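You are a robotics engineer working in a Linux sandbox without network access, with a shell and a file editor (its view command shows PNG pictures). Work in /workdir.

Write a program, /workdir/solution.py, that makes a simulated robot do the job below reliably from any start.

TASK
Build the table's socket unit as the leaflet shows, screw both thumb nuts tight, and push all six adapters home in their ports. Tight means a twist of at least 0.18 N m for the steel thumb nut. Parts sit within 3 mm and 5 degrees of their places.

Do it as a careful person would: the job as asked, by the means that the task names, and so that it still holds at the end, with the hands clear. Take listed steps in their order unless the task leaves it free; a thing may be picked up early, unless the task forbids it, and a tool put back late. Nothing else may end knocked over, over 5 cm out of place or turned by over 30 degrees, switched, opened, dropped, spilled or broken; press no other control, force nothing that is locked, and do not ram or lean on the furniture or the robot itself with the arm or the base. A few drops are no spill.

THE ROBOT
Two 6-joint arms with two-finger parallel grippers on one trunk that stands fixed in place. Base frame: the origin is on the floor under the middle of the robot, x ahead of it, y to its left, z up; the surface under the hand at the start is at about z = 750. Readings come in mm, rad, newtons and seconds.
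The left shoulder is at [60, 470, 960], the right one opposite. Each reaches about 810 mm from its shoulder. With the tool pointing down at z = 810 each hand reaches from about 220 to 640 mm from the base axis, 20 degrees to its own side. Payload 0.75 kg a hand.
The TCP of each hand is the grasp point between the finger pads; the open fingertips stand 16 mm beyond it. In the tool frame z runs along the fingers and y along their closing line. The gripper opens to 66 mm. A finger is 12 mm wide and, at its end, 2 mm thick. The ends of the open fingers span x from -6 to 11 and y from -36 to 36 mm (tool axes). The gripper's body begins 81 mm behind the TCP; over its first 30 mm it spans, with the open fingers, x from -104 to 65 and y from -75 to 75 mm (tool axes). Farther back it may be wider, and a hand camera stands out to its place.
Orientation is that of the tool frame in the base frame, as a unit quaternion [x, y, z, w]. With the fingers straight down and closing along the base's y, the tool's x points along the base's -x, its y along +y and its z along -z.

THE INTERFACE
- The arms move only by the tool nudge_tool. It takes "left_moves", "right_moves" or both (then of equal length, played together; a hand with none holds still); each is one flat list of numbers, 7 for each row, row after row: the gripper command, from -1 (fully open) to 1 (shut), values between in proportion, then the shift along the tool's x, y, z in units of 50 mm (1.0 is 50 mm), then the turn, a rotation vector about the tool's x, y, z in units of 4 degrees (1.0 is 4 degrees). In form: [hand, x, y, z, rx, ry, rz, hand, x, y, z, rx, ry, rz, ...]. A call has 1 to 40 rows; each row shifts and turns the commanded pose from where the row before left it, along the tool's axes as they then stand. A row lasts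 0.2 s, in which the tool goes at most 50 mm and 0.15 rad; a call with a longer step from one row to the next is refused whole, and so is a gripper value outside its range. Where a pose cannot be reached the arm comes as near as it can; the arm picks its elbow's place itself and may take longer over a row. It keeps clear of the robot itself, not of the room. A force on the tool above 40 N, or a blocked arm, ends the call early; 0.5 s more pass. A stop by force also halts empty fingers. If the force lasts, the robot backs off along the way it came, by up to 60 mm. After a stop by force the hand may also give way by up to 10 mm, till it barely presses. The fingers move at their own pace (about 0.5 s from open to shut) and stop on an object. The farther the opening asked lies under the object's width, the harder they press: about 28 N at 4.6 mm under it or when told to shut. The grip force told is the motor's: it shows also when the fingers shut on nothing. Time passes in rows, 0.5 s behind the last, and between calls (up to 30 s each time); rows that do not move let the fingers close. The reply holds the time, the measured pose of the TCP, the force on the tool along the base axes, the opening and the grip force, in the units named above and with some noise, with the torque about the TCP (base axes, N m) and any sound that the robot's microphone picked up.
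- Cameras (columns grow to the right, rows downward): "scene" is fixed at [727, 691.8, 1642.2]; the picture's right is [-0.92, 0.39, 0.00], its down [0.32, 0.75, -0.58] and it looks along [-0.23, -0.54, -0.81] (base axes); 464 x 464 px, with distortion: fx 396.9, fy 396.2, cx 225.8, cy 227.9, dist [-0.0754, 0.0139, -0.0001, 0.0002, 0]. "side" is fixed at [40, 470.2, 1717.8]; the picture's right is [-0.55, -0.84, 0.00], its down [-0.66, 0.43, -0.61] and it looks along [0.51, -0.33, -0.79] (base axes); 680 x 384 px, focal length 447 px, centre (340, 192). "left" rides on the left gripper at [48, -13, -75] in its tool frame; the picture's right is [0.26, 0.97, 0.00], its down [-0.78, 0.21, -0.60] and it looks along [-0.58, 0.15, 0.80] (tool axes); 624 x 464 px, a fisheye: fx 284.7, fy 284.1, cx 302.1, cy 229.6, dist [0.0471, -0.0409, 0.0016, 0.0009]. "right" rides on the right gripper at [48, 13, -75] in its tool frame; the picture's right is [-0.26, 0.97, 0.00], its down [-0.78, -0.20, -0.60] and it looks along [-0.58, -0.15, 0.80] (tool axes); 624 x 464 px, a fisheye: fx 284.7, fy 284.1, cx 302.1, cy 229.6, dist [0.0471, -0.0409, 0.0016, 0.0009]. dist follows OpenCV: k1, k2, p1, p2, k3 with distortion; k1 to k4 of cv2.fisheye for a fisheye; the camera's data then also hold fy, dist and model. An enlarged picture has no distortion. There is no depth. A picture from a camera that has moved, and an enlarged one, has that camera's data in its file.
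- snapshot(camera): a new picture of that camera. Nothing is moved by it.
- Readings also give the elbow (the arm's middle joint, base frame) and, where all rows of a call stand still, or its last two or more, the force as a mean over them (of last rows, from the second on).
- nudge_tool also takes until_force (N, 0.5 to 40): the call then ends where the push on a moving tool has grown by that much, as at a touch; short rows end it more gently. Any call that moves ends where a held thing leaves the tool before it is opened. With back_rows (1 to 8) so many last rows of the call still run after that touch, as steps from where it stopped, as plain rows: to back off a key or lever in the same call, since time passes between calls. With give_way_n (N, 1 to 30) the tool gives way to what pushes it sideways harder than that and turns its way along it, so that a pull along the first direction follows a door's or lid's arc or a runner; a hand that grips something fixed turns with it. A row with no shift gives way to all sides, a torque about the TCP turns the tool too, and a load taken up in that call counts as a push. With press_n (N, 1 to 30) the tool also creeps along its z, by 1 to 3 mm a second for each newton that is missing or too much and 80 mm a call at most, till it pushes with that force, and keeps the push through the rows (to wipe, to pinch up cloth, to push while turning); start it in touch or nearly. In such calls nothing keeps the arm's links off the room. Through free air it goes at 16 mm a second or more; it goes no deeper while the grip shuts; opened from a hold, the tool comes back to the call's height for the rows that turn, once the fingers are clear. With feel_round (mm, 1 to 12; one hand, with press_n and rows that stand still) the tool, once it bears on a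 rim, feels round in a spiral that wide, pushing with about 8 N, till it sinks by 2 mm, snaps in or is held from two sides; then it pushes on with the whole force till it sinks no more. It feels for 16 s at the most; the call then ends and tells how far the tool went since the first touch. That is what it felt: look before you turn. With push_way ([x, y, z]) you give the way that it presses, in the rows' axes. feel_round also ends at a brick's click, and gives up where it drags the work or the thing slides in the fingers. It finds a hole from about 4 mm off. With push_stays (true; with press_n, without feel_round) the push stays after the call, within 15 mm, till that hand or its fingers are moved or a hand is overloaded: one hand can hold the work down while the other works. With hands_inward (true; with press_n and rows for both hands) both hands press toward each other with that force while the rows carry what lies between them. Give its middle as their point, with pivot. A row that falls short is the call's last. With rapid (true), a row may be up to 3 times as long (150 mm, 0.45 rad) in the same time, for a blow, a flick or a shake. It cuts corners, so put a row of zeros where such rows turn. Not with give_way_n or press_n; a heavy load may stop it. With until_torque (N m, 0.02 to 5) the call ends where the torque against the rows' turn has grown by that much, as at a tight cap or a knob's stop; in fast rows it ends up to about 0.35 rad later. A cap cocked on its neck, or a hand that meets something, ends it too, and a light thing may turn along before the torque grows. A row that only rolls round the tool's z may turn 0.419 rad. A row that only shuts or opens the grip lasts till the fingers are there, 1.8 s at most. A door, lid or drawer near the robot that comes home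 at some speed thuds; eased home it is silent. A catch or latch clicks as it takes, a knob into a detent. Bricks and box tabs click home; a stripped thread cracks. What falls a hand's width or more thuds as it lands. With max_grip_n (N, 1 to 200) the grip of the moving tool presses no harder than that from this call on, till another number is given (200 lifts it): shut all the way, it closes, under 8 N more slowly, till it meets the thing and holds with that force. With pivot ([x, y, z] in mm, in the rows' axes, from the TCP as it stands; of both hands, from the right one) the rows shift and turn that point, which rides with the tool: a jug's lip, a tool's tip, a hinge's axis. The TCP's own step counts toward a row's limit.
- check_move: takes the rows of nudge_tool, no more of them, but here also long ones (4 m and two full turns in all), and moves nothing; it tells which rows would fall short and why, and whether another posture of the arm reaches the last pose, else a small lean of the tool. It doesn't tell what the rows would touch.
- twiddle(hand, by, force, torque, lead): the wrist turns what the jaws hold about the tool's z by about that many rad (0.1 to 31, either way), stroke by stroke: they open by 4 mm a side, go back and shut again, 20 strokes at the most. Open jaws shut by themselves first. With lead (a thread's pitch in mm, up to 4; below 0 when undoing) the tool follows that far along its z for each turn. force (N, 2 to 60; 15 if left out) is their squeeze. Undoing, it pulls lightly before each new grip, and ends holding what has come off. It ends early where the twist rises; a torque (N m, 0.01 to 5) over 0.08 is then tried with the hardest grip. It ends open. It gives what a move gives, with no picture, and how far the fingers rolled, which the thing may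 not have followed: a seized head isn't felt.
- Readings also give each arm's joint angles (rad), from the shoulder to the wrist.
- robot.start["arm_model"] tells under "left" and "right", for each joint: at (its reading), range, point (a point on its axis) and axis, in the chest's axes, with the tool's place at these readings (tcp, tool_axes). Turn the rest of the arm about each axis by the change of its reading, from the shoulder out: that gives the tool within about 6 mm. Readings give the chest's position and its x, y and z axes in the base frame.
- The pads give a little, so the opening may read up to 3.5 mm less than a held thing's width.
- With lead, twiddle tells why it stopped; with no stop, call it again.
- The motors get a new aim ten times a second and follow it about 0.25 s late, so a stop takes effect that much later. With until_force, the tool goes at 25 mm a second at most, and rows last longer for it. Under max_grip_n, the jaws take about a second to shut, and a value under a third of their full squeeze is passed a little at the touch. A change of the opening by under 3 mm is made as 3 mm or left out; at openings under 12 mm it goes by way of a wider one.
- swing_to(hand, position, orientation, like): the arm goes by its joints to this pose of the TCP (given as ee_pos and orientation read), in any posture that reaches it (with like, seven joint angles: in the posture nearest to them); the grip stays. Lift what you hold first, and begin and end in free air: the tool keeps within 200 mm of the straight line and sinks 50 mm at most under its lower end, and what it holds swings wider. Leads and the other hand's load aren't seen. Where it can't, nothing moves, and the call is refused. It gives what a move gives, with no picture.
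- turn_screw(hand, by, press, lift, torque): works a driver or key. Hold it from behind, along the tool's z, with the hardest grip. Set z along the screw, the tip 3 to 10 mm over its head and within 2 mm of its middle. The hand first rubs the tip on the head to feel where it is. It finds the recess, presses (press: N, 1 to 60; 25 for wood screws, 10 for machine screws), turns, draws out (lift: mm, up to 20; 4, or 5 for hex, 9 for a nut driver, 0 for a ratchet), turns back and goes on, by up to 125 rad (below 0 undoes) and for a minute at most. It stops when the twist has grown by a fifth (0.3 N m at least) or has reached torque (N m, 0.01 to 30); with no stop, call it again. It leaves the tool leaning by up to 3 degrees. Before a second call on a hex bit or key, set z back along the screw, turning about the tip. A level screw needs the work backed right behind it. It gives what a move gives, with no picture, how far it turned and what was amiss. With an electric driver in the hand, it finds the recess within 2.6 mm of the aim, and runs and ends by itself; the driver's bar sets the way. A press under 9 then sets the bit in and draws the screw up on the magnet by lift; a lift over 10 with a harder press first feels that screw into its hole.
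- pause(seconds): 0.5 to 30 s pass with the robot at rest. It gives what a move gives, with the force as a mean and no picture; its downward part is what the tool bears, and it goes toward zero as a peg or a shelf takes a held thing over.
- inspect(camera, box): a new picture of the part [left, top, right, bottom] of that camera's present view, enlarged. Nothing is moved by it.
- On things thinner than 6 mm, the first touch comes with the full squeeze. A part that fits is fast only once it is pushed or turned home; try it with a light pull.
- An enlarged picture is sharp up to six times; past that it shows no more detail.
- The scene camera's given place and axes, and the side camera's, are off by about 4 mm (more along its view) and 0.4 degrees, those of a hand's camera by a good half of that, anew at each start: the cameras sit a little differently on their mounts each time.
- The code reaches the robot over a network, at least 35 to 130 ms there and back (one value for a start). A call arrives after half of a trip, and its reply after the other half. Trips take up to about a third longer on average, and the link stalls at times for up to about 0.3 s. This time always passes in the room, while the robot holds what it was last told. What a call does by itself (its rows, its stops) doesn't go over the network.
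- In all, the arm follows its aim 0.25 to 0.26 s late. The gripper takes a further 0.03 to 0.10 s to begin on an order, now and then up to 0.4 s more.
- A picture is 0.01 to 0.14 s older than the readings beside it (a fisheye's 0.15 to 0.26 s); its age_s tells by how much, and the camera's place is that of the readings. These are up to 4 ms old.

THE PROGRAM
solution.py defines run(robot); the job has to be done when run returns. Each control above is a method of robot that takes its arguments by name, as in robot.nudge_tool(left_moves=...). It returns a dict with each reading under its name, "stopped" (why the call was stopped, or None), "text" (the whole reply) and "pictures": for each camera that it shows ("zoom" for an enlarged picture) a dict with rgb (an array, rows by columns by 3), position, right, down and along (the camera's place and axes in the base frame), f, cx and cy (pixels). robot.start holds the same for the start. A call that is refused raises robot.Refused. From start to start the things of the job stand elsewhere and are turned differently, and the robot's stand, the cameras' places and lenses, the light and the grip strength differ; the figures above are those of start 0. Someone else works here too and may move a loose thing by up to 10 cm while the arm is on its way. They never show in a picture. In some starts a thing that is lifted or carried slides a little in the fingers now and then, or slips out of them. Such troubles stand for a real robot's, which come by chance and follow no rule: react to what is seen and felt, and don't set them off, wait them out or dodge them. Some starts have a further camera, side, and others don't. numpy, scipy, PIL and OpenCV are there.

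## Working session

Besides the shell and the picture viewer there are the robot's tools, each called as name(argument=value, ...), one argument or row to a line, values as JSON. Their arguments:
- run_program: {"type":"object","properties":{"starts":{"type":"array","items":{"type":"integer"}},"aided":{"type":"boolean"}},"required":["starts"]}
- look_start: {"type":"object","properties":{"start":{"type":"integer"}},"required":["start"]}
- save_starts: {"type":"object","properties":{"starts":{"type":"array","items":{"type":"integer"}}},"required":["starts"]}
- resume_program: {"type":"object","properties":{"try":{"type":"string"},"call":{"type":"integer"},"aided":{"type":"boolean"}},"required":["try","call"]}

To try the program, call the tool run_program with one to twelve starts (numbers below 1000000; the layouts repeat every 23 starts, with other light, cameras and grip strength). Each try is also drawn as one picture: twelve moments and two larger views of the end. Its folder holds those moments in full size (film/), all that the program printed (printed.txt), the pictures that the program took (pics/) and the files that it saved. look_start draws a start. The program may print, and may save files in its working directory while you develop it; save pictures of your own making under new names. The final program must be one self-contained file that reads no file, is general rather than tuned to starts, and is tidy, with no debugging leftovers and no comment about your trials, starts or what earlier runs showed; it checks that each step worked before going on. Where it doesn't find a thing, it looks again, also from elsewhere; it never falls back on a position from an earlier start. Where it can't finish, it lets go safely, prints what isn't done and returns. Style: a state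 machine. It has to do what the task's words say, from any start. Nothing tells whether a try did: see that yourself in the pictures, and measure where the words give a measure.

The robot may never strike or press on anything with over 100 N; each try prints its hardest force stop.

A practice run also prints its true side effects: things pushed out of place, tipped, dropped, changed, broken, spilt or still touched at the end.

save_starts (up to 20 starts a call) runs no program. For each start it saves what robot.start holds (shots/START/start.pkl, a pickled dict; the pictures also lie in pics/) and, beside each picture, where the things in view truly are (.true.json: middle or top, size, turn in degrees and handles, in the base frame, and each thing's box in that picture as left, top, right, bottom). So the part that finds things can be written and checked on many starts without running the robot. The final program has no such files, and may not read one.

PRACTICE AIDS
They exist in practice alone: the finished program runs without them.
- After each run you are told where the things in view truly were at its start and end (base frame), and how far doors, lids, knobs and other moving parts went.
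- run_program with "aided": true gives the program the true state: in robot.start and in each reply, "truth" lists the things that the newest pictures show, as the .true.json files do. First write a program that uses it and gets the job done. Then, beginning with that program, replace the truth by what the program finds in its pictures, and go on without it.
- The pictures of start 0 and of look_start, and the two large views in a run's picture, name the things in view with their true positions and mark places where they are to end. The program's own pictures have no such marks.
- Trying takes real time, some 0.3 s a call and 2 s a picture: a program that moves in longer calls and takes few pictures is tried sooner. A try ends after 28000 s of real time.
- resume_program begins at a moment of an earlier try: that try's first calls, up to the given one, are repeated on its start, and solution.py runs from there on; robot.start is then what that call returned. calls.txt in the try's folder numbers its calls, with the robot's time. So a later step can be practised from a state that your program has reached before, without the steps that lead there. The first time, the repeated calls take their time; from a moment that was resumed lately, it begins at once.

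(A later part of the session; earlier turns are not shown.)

```bash
cd /workdir && ls runs | tail -20 && wc -l src/*.py && cat dev/lg.py
```

```text
026_start87
026_start88
026_start89
026_start90
026_start91
027_start86
028_start86
029_start86
030_start100
030_start101
030_start102
030_start103
030_start92
030_start93
030_start94
030_start95
030_start96
030_start97
030_start98
030_start99
    10 src/00_head.py
   125 src/10_geometry.py
   257 src/20_shapes.py
   249 src/30_vision.py
    99 src/35_search.py
   367 src/40_arm.py
   133 src/50_room.py
   192 src/55_things.py
   136 src/60_plan.py
   192 src/70_bench.py
   258 src/75_lookout.py
   286 src/80_hands.py
   100 src/85_nuts.py
   179 src/90_job.py
  2583 total
"lg.py RUN [t0 [t1]] [-pattern to drop] [+pattern to keep only]"
import sys,re,glob
a=sys.argv[2:]; nums=[float(x) for x in a if re.fullmatch(r'[\d.]+',x)]+[0,1e9][len([x for x in a if re.fullmatch(r'[\d.]+',x)]):]
drop=[x[1:] for x in a if x[0]=='-']; only=[x[1:] for x in a if x[0]=='+']
for f in sorted(glob.glob(f'/workdir/runs/{sys.argv[1]}*/log.txt')):
    print('==',f.split('/')[-2]); t=0
    for l in open(f):
        m=re.match(r'\s*(\d+\.\d) ',l); t=float(m.group(1)) if m else t
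        if not nums[0]<=t<=nums[1] or re.search(r'! \w+ stops so far[^|]*$',l) or any(re.search(d,l) for d in drop): continue
        if only and not any(re.search(o,l) for o in only): continue
        l=re.sub(r'stops so far[^|]*\|','',l); l=re.sub(r'TRUE [a-z ]+','T',l); l=re.sub(r'(\d)\.0\b',r'\1',l); l=re.sub(r'(\d)\.(?=[ \]])',r'\1',l); l=re.sub(r'(\.\d)\d+',r'\1',l) if 'sup' not in l else re.sub(r'(?<!sup \d)(\.\d)\d+',r'\1',l)
        l=re.sub(r'nudge_tool the \w+ tool went since the first touch:','went',l); l=re.sub(r'stopped in row \d+ \(\w+ hand\):','stop:',l); l=re.sub(r'-0(?=[ \]])','0',l)
        print(re.sub(r'\s+',' ',l).replace('[ ','[').replace(' ]',']').replace(', ',' ').strip()[:150])
06:40 rewrote 80_hands, 85_nuts (Fitter), 90_job (all states), confirm stage in survey. dev/crop.py cols RUN:i,j = close crop with overlay.
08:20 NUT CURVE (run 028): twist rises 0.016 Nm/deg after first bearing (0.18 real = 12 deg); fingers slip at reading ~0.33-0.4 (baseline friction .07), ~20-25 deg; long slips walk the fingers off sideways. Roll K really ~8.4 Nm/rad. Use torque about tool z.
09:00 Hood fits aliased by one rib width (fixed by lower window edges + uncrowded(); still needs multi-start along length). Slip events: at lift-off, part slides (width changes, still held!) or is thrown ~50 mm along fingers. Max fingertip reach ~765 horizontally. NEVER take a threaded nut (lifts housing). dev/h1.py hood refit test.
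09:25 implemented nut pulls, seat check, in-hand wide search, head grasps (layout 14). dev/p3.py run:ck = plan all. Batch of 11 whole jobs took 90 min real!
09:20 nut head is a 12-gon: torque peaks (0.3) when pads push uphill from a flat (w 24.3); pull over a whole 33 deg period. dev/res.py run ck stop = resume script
```

```bash
cd /workdir && python3 dev/lg.py 030_ +TROUBLE | head -120
```

```text
== 030_start100
== 030_start101
319.7 TROUBLE the red module has shifted in the fingers
357.4 TROUBLE the red module has shifted in the fingers
1163.8 TROUBLE the left nut needs another grasp
== 030_start102
== 030_start103
303.1 TROUBLE the red module doesn't go all the way in
668.5 TROUBLE the right nut isn't where it was
1732 TROUBLE the green plug doesn't go in
== 030_start92
418.8 TROUBLE the yellow module has shifted in the fingers
547.2 TROUBLE the orange module has shifted in the fingers
668.6 TROUBLE the fingers missed the grey hood
684.6 TROUBLE the fingers missed the grey hood
702.2 TROUBLE the fingers missed the grey hood
710.4 TROUBLE the grey hood needs another grasp
735 TROUBLE the fingers missed the grey hood
760.3 TROUBLE the fingers missed the grey hood
795.6 TROUBLE the fingers missed the grey hood
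825.8 TROUBLE the fingers missed the grey hood
858.6 TROUBLE the fingers missed the grey hood
889 TROUBLE the grey hood has left the fingers
924.2 TROUBLE the fingers missed the grey hood
961 TROUBLE the fingers missed the grey hood
== 030_start93
== 030_start94
965.1 TROUBLE the left nut needs another grasp
1642.8 TROUBLE the green plug has shifted in the fingers
1644.7 TROUBLE no way was found to handle the green plug
1644.7 TROUBLE no way was found to handle the green plug
1644.7 TROUBLE no way was found to handle the green plug
1644.7 TROUBLE no way was found to handle the green plug
1644.7 TROUBLE no way was found to handle the green plug
1644.7 TROUBLE no way was found to handle the green plug
1644.7 TROUBLE no way was found to handle the green plug
1644.7 TROUBLE no way was found to handle the green plug
1644.7 TROUBLE no way was found to handle the green plug
1644.7 TROUBLE no way was found to handle the green plug
1644.7 TROUBLE no way was found to handle the green plug
== 030_start95
== 030_start96
2057.8 TROUBLE the yellow plug doesn't go in
2292.4 TROUBLE the yellow plug doesn't go in
2525.6 TROUBLE the yellow plug doesn't go in
2759.9 TROUBLE the yellow plug doesn't go in
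2996.9 TROUBLE the yellow plug doesn't go in
3230.8 TROUBLE the yellow plug doesn't go in
3465.8 TROUBLE the yellow plug doesn't go in
3703 TROUBLE the yellow plug doesn't go in
3938.1 TROUBLE the yellow plug doesn't go in
4173.2 TROUBLE the yellow plug doesn't go in
4407.8 TROUBLE the yellow plug doesn't go in
4643.3 TROUBLE the yellow plug doesn't go in
== 030_start97
646.8 TROUBLE the grey hood isn't in its place
== 030_start98
478.1 TROUBLE the yellow module isn't where it was
== 030_start99
660.2 TROUBLE the grey hood isn't in its place
1092 TROUBLE no way was found to handle the left nut
1122.7 TROUBLE no way was found to handle the left nut
1145.9 TROUBLE no way was found to handle the left nut
1169.6 TROUBLE no way was found to handle the left nut
1181.7 TROUBLE no way was found to handle the left nut
1193.7 TROUBLE no way was found to handle the left nut
1205.5 TROUBLE no way was found to handle the left nut
1226.4 TROUBLE the left nut needs another grasp
1226.4 TROUBLE no way was found to handle the left nut
1235.3 TROUBLE no way was found to handle the left nut
1249.1 TROUBLE the left nut needs another grasp
1249.1 TROUBLE no way was found to handle the left nut
```

```bash
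cd /workdir && cat src/90_job.py src/80_hands.py
```

```text
# ---------------------------------------------------------------- the job, as a state machine

class Job:
    """Each state is a method that does its step and returns the name of the next state."""

    PATIENCE = 12

    def __init__(self, robot):
        self.hands = Fitter(robot)
        self.state = "calibrate"
        self.part = self.step = self.arm = None
        self.troubles = {}
        self.moved_aside = []
        self.calibrated, self.reviewed = [], False

    def run(self):
        while self.state != "end":
            try:
                self.state = getattr(self, self.state)()
            except (Trouble, Blocked, np.linalg.LinAlgError) as trouble:
                self.state = self.note(trouble)

    def note(self, trouble):
        self.troubles.setdefault(self.part, []).extend([str(trouble)] * getattr(trouble, "weight", 1))
        if self.state in ("give_up", "finish"):
            return "finish" if self.state == "give_up" else "report"
        return "recover" if len(self.troubles[self.part]) < self.PATIENCE else "give_up"

    def holder(self):
        return next((arm for arm in self.hands.arms if arm.load is not None), None)

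    def calibrate(self):
        for arm in self.hands.arms:
            if arm not in self.calibrated:
                self.hands.calibrate(arm)
                self.calibrated.append(arm)
        return "survey"

    def survey(self):
        self.hands.survey()
        return "choose"

    def choose(self):
        """The first part in the leaflet's order that isn't done, and what it needs next."""
        self.part = next((part for part in self.hands.parts if not part.done), None)
        if self.part is None:
            return "review"
        if self.holder() is not None:
            return "plan"
        if self.part.pose is None:
            return "find"
        return "plan" if self.part.in_housing is None else "check"

    def find(self):
        if self.part.dropped:
            self.hands.find_in_seat(self.part)
        self.hands.find([self.part], self.part.last_seen)
        self.hands.find_in_seat(self.part)
        if self.part.pose is None:
            raise Trouble(f"the {self.part.name} wasn't found", 4)
        return "choose"

    def plan(self):
        """Finds the next carry: of the part itself, or of one that is in its way."""
        hands, arm = self.hands, self.holder()
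        if arm is not None:
            hands.check_hold(arm)
            arm.grasp = hands.held_grasp(arm)
            parts = [arm.load]
        else:
            near = [part for part in hands.neighbours(self.part, 40) if part not in self.moved_aside]
            leaning = [part for part in hands.neighbours(self.part, 5) if part in near and part.leans()]
            parts = [*leaning, self.part, *near[:2]]
        for part in parts:
            steps = self.carries(part, arm)
            if steps is not None:
                self.step, self.arm = steps[0], steps[0].arm
                return "take" if arm is None else "insert" if self.step.last and part is self.part else "lay_down"
        if arm is None:
            self.part.lose(self.part.centre)
        raise Trouble(f"no way was found to handle the {self.part.name}")

    def carries(self, part, arm):
        hands, held = self.hands, None if arm is None else (arm, arm.grasp)
        if part is not self.part:
            return plan_carries(part, hands.arms, hands.spots(part, aside=True), [], hands.obstacles(part), held)
        goals = [moved(hands.housing @ seat, (0, 0, planning_height(part))) for seat in part.seats]
        return plan_carries(part, hands.arms, goals, hands.spots(part), hands.obstacles(part), held)

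    def take(self):
        self.hands.take(self.step)
        return "plan"

    def lay_down(self):
        self.hands.lay_down(self.arm, self.step.goal)
        if self.step.part is not self.part:
            self.moved_aside.append(self.step.part)
        return "choose"

    def insert(self):
        goal = inverse(self.hands.housing) @ self.step.goal
        self.part.fast = self.hands.insert(self.arm, min(self.part.seats, key=lambda seat: norm(seat[:3, 0] - goal[:3, 0])))
        return "check"

    def check(self):
        """Looks whether the part is in its seat; if it doesn't seem so, once more from a better place."""
        part, hands = self.part, self.hands
        at_hand = self.arm is not None and (hands.in_reach_of_view(self.arm, part) or hands.in_plain_view(self.arm, part))
        if not (at_hand and hands.is_in_place(self.arm, part)):
            self.arm = hands.go_near(part)
            if not hands.is_in_place(self.arm, part):
                self.doubt_place(part)
                raise Trouble(f"the {part.name} isn't in its place", 2)
        if part.kind in ("nut", "plug") and not part.fast:
            return "tighten" if part.kind == "nut" else "press_home"
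        part.done = True
        return "choose"

    def doubt_place(self, part):
        """Decides how to go on with a part that isn't seen in its seat. One that may be fast is never pulled at."""
        if part.kind == "nut" and part.fast:
            part.fast = False
        elif part.kind == "nut" or part.fast or not self.hands.look_again(self.arm, part):
            part.lose(part.centre)
        else:
            part.in_housing = None

    def tighten(self):
        self.arm, self.part.fast = self.hands.tighten(self.part), True
        return "check"

    def press_home(self):
        self.arm, self.part.fast = self.hands.press_home(self.part)
        if not self.part.fast:
            self.part.in_housing = None
            raise Trouble(f"the {self.part.name} doesn't snap in", 2)
        return "check"

    def review(self):
        """Has each adapter checked once more, as later ones may have disturbed it."""
        if self.reviewed:
            return "finish"
        self.reviewed = True
        for part in self.hands.parts:
            part.done = part.kind != "plug"
        return "choose"

    def recover(self):
        """Gets the hands out from among the things, to start afresh."""
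        for arm in self.hands.arms:
            self.hands.withdraw(arm)
        if len(self.calibrated) < len(self.hands.arms):
            return "calibrate"
        return "choose" if self.hands.surveyed else "survey"

    def give_up(self):
        arm = self.holder()
        if arm is not None:
            self.hands.withdraw(arm)
            self.hands.put_away(arm)
        return "finish"

    def finish(self):
        for arm in self.hands.arms:
            self.hands.withdraw(arm)
            self.hands.swing(arm, PARKED, 0)
        return "report"

    def report(self):
        left = [part.name for part in self.hands.parts if not part.done]
        if left:
            print(f"Not done: {', '.join(left)}. The last trouble: {self.troubles[self.part][-1]}.")
        else:
            print("The socket unit is built, both nuts are tight and all six adapters are home.")
        return "end"


def run(robot):
    Job(robot).run()
# ---------------------------------------------------------------- taking parts, laying them down, fitting them in

EMPTY, PAD_GIVE, POOR_HOLD = 3.0, 1.2, 9.0


def entry_height(part):
    """How high above its seat a part is when it first can bear on a rim."""
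    if part.kind == "plug":
        return PLUGS[part.colour].tip
    return {"module": RIM - BAY_FLOOR, "hood": STUD_TOP - ROOF_TOP + HOOD_ROOF, "nut": STUD_TOP - ROOF_TOP}[part.kind]


def planning_height(part):
    """How high above its seat the fingers need to bring a part."""
    return {"module": 2.5, "hood": 0.0, "nut": 6.0, "plug": 0.0}[part.kind]


class Hands(Lookout):
    """What the hands can do with a part."""

    def take(self, step):
        part, arm, grasp, rig = step.part, step.arm, step.grasp, self.rig
        twist = inverse(part.pose) @ step.source
        play, _ = finger_room(self.obstacles(part), own_obstacle(part, part.pose), step.source @ grasp.pose, grasp.width)
        arm.set_grip(grasp.width + 2 * play)
        self.travel(arm, step.source @ grasp.pose @ shift(z=-HOVER))
        if not self.look_again(arm, part):
            part.lose(part.centre)
            raise Trouble(f"the {part.name} isn't where it was")
        if not still_possible(arm, grasp, part.pose @ twist, self.obstacles(part), own_obstacle(part, part.pose)):
            raise Trouble(f"the {part.name} needs another grasp")
        part.failed_grasps.append(grasp)
        tool = part.pose @ twist @ grasp.pose
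        for distance, speed in ((22, 30), (7, 10), (0, 6)):
            rig.glide(arm, tool @ shift(z=-distance), speed)
        rig.set_opening(arm, 0)
        if not -4.0 < arm.opening - grasp.width < 6.0 + 25 * norm(rotvec(twist)):
            rig.set_opening(arm, grasp.width + 2 * play)
            raise Trouble(f"the fingers missed the {part.name}")
        guesses = [inverse(arm.tool) @ pose for pose in (part.pose @ twist, part.pose)]
        for hold in guesses:
            hold[1, 3] -= apply(hold @ grasp.pose, (0, 0, PAD))[1]
        arm.load, arm.grasp, part.in_housing, part.fast = part, grasp, None, False
        arm.load_in_view = inverse(arm.mount) @ guesses[0]
        shut = arm.tool
        for height, speed in ((16, 8), (LIFT, 20)):
            rig.glide(arm, moved(shut, (0, 0, height)), speed, free=False)
            self.check_hold(arm)
        self.look_at_load(arm, others=[inverse(arm.mount) @ hold for hold in guesses[1:] if norm(rotvec(twist)) > 0.01])
        part.failed_grasps.pop()

    def check_hold(self, arm):
        """Makes sure that the fingers still hold their part, if only by a thinner piece of it."""
        if arm.opening < EMPTY:
            part = arm.load
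            part.lose(apply(arm.tool @ self.hold(arm), part.middle))
            arm.load, part.dropped = None, True
            raise Trouble(f"the {part.name} has left the fingers")
        if arm.opening < arm.grasp.width - 5:
            arm.grasp = Grasp(arm.grasp.pose, arm.opening + PAD_GIVE, arm.grasp.cost + POOR_HOLD)

    def look_at_load(self, arm, others=()):
        """Finds out how the part lies in the fingers."""
        self.check_hold(arm)
        part = arm.load
        for size in (1.25, 1.9):
            corners = part.middle + size * (part.corners - part.middle)
            picture = self.rig.picture(arm, apply(arm.tool @ self.hold(arm), corners))
            if self.fit_load(picture, others).support > 0.6:
                break

    def held_grasp(self, arm):
        """The grasp as it has turned out; it is the poorer, the more the part has slid."""
        pose, planned = inverse(self.hold(arm)), arm.grasp
        slid = norm(apply(pose, (0, 0, PAD)) - apply(planned.pose, (0, 0, PAD)))
        askew = angle_between(pose[:3, 1], planned.pose[:3, 1])
        return Grasp(pose, planned.width, planned.cost + (slid / 2.5) ** 2 + (askew / rad(1.5)) ** 2)

    def let_go(self, arm, pose):
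        """Opens the fingers and backs the hand away from a part that stays in this pose."""
        part, rig = arm.load, self.rig
        tool = pose @ inverse(self.hold(arm))
        play, _ = finger_room(self.obstacles(part), Obstacles([], table=False), tool, arm.grasp.width, True)
        rig.sync(arm)
        rig.set_opening(arm, arm.opening + 1 + 2 * play)
        arm.load, part.pose = None, pose
        self.back_off(arm)

    def back_off(self, arm):
        self.rig.glide(arm, moved(arm.tool @ shift(z=-20), (0, 0, 2)), 10, free=False)
        self.rig.glide(arm, moved(arm.tool @ shift(z=20 - HOVER), (0, 0, 5)), 20, rest=1, free=False)

    def withdraw(self, arm):
        """Lifts a hand that is low among the things: an empty one along its fingers, a laden one straight up."""
        if arm.load is not None:
            self.check_hold(arm)
            height = apply(arm.tool @ self.hold(arm), arm.load.corners)[:, 2].min() - TABLE_Z
            if height < 70:
                self.rig.glide(arm, moved(arm.tool, (0, 0, max(70 - height, 15))), 10, rest=1, free=False)
            self.look_at_load(arm)
        elif self.obstacles().gaps(arm.tool, hand_balls(arm.opening))[0] < 15:
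            self.back_off(arm)
        if self.surveyed:
            self.housing_may_have_slid(0.7, 2.0)

    def put_away(self, arm):
        """Lays the held part on a free spot of the table, turned as it is."""
        part, pose = arm.load, arm.tool @ self.hold(arm)
        middle = apply(pose, part.middle)
        x, y, _ = min((apply(spot, part.middle) for spot in self.spots(part)), key=lambda point: norm(point - arm.shoulder))
        yaw = heading((x, y) - arm.shoulder[:2]) - heading(middle - arm.shoulder)
        self.lay_down(arm, part.resting(frame(pose[:3, :3]), x, y, 0.0 if part.kind == "hood" else yaw))

    def lay_down(self, arm, spot):
        self.travel(arm, self.tool_over(arm, spot, LIFT))
        self.look_at_load(arm)
        tool = self.tool_over(arm, spot, 0)
        self.rig.glide(arm, moved(tool, (0, 0, 10)), 15, free=False)
        self.check_hold(arm)
        self.rig.press(arm, moved(tool, (0, 0, -3)), 4, apply(spot, arm.load.middle), 6)
        self.let_go(arm, moved(spot, (arm.tool[:3, 3] - tool[:3, 3]) * (1, 1, 0)))

    def tool_over(self, arm, seat, height):
        return moved(seat, (0, 0, height)) @ inverse(self.hold(arm))

    def offset(self, arm, seat):
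        """Where the held part is against its seat: how far beside it, and how high above it."""
        x, y, z = (inverse(seat) @ arm.tool @ self.hold(arm))[:3, 3]
        return np.hypot(x, y), z

    def sight_seat(self, arm, own_seat):
        """Where a seat lies as the camera sees it from here."""
        self.look_at_load(arm)
        picture = self.rig.picture(arm, apply(self.housing, HOUSING_CORNERS))
        housing = self.fit_housing(picture, self.load_solids(picture))
        return (self.housing if housing is None else housing) @ own_seat

    def push(self, arm, seat, height, newtons):
        """Pushes the held part down toward a height over its seat; returns the height that it has got to."""
        self.rig.press(arm, self.tool_over(arm, seat, height), newtons, seat[:3, 3])
        self.check_hold(arm)
        return self.offset(arm, seat)[1]

    def sink(self, arm, seat, newtons):
        """Pushes the held part down for as long as it gives way; returns the height that it has got to."""
        height = self.offset(arm, seat)[1]
        for _ in range(8):
            before, height = height, self.push(arm, seat, max(height - 3, 0), newtons)
            if before - height < 0.8 or before < 3 or self.rig.snapped():
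                break
        return height

    def feel(self, arm, seat):
        self.rig.feel(arm, 9, 3)
        self.check_hold(arm)
        return self.offset(arm, seat)

    def start_in(self, arm, own_seat):
        """Gets the held part past the rim of its place. Returns the seat's pose in the room."""
        part, rig = arm.load, self.rig
        entry, seat = entry_height(part), self.housing @ own_seat
        self.travel(arm, self.tool_over(arm, seat, LIFT + 3))
        self.look_at_load(arm)
        for attempt in range(7):
            if attempt:
                rig.glide(arm, moved(arm.tool, (0, 0, max(entry + 8 - self.offset(arm, seat)[1], 5))), 8, free=False)
                self.housing_may_have_slid(0.3, 1.0)
            self.check_hold(arm)
            rig.glide(arm, self.tool_over(arm, seat, entry + 20), 15)
            rig.glide(arm, self.tool_over(arm, seat, entry + 13), 6, rest=1)
            seat = self.sight_seat(arm, own_seat)
            goal = moved(seat, (0, 0, planning_height(part)))
            if not still_possible(arm, self.held_grasp(arm), goal, self.obstacles(), own_obstacle(part, goal), True):
                raise Trouble(f"the {part.name} has shifted in the fingers")
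            for height in (9, 6, 3):
                rig.glide(arm, self.tool_over(arm, seat, entry + height), 4)
            rig.glide(arm, self.tool_over(arm, seat, entry - 1), 3, free=False)
            for newtons in (3, 6, 9) if part.kind == "plug" else (3,):
                if self.push(arm, seat, entry - 2, newtons) < entry - 4 and self.offset(arm, seat)[0] < 4:
                    return seat
            if self.offset(arm, seat)[0] < 2.2 + 0.3 * attempt:
                beside, height = self.feel(arm, seat)
                if height < entry - 4 and beside < 4.5:
                    return seat
        raise Trouble(f"the {part.name} doesn't go in")

    def insert(self, arm, own_seat):
        """Fits the held part into a seat and lets go of it. Tells whether it snapped in.

        Each try makes the hold count as a poorer one, so that a part that won't go in is taken anew."""
        part, rig = arm.load, self.rig
        rig.sounds.clear()
        arm.grasp = arm.grasp._replace(cost=arm.grasp.cost + POOR_HOLD / 2)
        seat = self.start_in(arm, own_seat)
        if part.kind == "plug":
            for newtons in (10, 15, 20, 25, 30):
                if rig.snapped() or self.sink(arm, seat, newtons) < -5:
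                    break
        else:
            for _ in range(4):
                if self.sink(arm, seat, 4) < planning_height(part) + 3.5:
                    break
                self.feel(arm, seat)
        snapped = part.kind == "plug" and rig.snapped()
        self.housing_may_have_slid(0.3, 1.0)
        seat = self.sight_seat(arm, own_seat)
        beside, height = self.offset(arm, seat)
        lean = angle_between((arm.tool @ self.hold(arm))[:3, 2], Z)
        deep_enough = entry_height(part) - 3.5 if part.kind == "plug" else planning_height(part) + 4.5
        if not snapped and (beside > 4.5 or height > deep_enough or lean > rad(9)):
            raise Trouble(f"the {part.name} doesn't go all the way in")
        part.in_housing = own_seat @ shift(z=max(height, 0) if part.kind in ("nut", "plug") and not snapped else 0)
        self.let_go(arm, self.housing @ part.in_housing)
        return snapped

    def is_in_place(self, arm, part):
        """Looks whether a part stands in its seat. A loose nut or plug may be part of the way in: notes how far."""
        self.housing_may_have_slid(0.2, 0.7)
        housing = self.fit_housing(self.rig.picture(arm, apply(self.housing, HOUSING_CORNERS)))
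        own_seat = shift(z=part.seats[0][2, 3] - part.in_housing[2, 3]) @ part.in_housing
        seat = (self.housing if housing is None else housing) @ own_seat
        most = entry_height(part) if part.kind in ("nut", "plug") and not part.fast else 0.0
        corners = part.middle + (1 + 6 / part.radius) * (part.corners - part.middle)
        height = self.height_in_seat(self.rig.picture(arm, apply(seat, np.r_[corners, corners + most * Z])), part, seat, most)
        if height is None:
            return False
        part.in_housing = own_seat @ shift(z=max(height, 0))
        part.pose = self.housing @ part.in_housing
        return True

    def height_in_seat(self, picture, part, seat, most):
        """How high, up to most, a part stands in a seat; None if it fits better elsewhere, or not at all."""
        solids, middle = self.solids(part), apply(seat, part.middle)
        doubt = spread(shift(*middle), 0.4 if part.kind == "hood" else 1.5, (1.0, 1.0, 1.5))
        fits = [fit_shape(picture, part.shape, moved(seat, height * Z), doubt, solids) for height in np.arange(0, most + 1, 3)]
        best = max(fits, key=lambda fit: fit.support - 0.004 * (fit.pose[2, 3] - seat[2, 3]))
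        if part.kind != "nut":
            free = self.fit_part(picture, part, [best.pose], 6, 4.0 * min(1, 40 / part.radius))
            best = free if free.support > best.support + 0.08 else best
        miss = apply(best.pose, part.middle) - middle
        too_dark = part.tone == "white" and picture.colours(picture.pixels(body_points(part, best.pose))[None]).mean() < 0.45
        astray = norm(miss[:2]) > 4.5 or not -5 < miss[2] < most + 5 or best.pose[2, 2] < np.cos(rad(8))
        return None if best.support < 0.52 or too_dark or astray else min(miss[2], most)

    def find_in_seat(self, part):
        """Looks whether a missing part that was last seen by its seat has dropped into it."""
        seat, last_seen = self.housing @ part.seats[0], part.last_seen
        if part.pose is None and last_seen is not None and norm((last_seen - seat[:3, 3])[:2]) < 40:
            part.pose, part.in_housing = seat, part.seats[0]
            if not self.is_in_place(self.go_near(part), part):
                part.lose(last_seen)

    def press_home(self, plug):
        """Pushes on the top of a plug that stands in its port, with shut fingers. Tells whether it snapped in."""
        rig, top = self.rig, PLUGS[plug.colour].height
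        tools = np.array([shift(z=top) @ hand_pointing(rad(yaw), rad(tilt)) @ shift(z=-16)
                          for yaw in range(0, 360, 15) for tilt in range(0, 41, 5)])
        home = self.housing @ shift(*plug.in_housing[:2, 3], plug.seats[0][2, 3])
        arm, tool = self.best_tool(home @ tools, hand_balls(0), self.obstacles(plug))
        arm.set_grip(0)
        self.travel(arm, moved(tool, (0, 0, LIFT)))
        housing = self.fit_housing(rig.picture(arm, apply(self.housing, HOUSING_CORNERS)))
        if housing is not None:
            tool = housing @ inverse(self.housing) @ tool
        height = plug.pose[2, 3] - home[2, 3]
        for rise, speed in ((15, 20), (8, 6), (4, 4)):
            rig.glide(arm, moved(tool, (0, 0, height + rise)), speed)
        rig.sounds.clear()
        for newtons in (3, 8, 14, 20, 25, 30, 33):
            stopped = rig.press(arm, moved(tool, (0, 0, max(height - 2, 0))), newtons, apply(tool, (0, 0, 16)))
            height = arm.tool[2, 3] - tool[2, 3]
            if stopped or rig.snapped() or height < -4:
                break
        rig.sync(arm)
        rig.glide(arm, moved(arm.tool, (0, 0, LIFT)), 15, rest=1, free=False)
        self.housing_may_have_slid(0.3, 1.0)
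        return arm, rig.snapped()

    def best_tool(self, tools, balls, obstacles):
        """The arm and the one of the tool poses that is most upright, well within reach and clear."""
        rooms = np.array([arm.room_left(ways_in_and_out(tools)).min(1) for arm in self.arms])
        costs = np.where(rooms > 0, 10 * (1 + tools[:, 2, 2]) + np.exp(-np.abs(rooms) / 0.1), np.inf)
        index = first_clear(tools, costs.min(0), obstacles, balls, 2.0)
        if index is None:
            raise Trouble("no hand can get there")
        return self.arms[costs[:, index].argmin()], tools[index]
```

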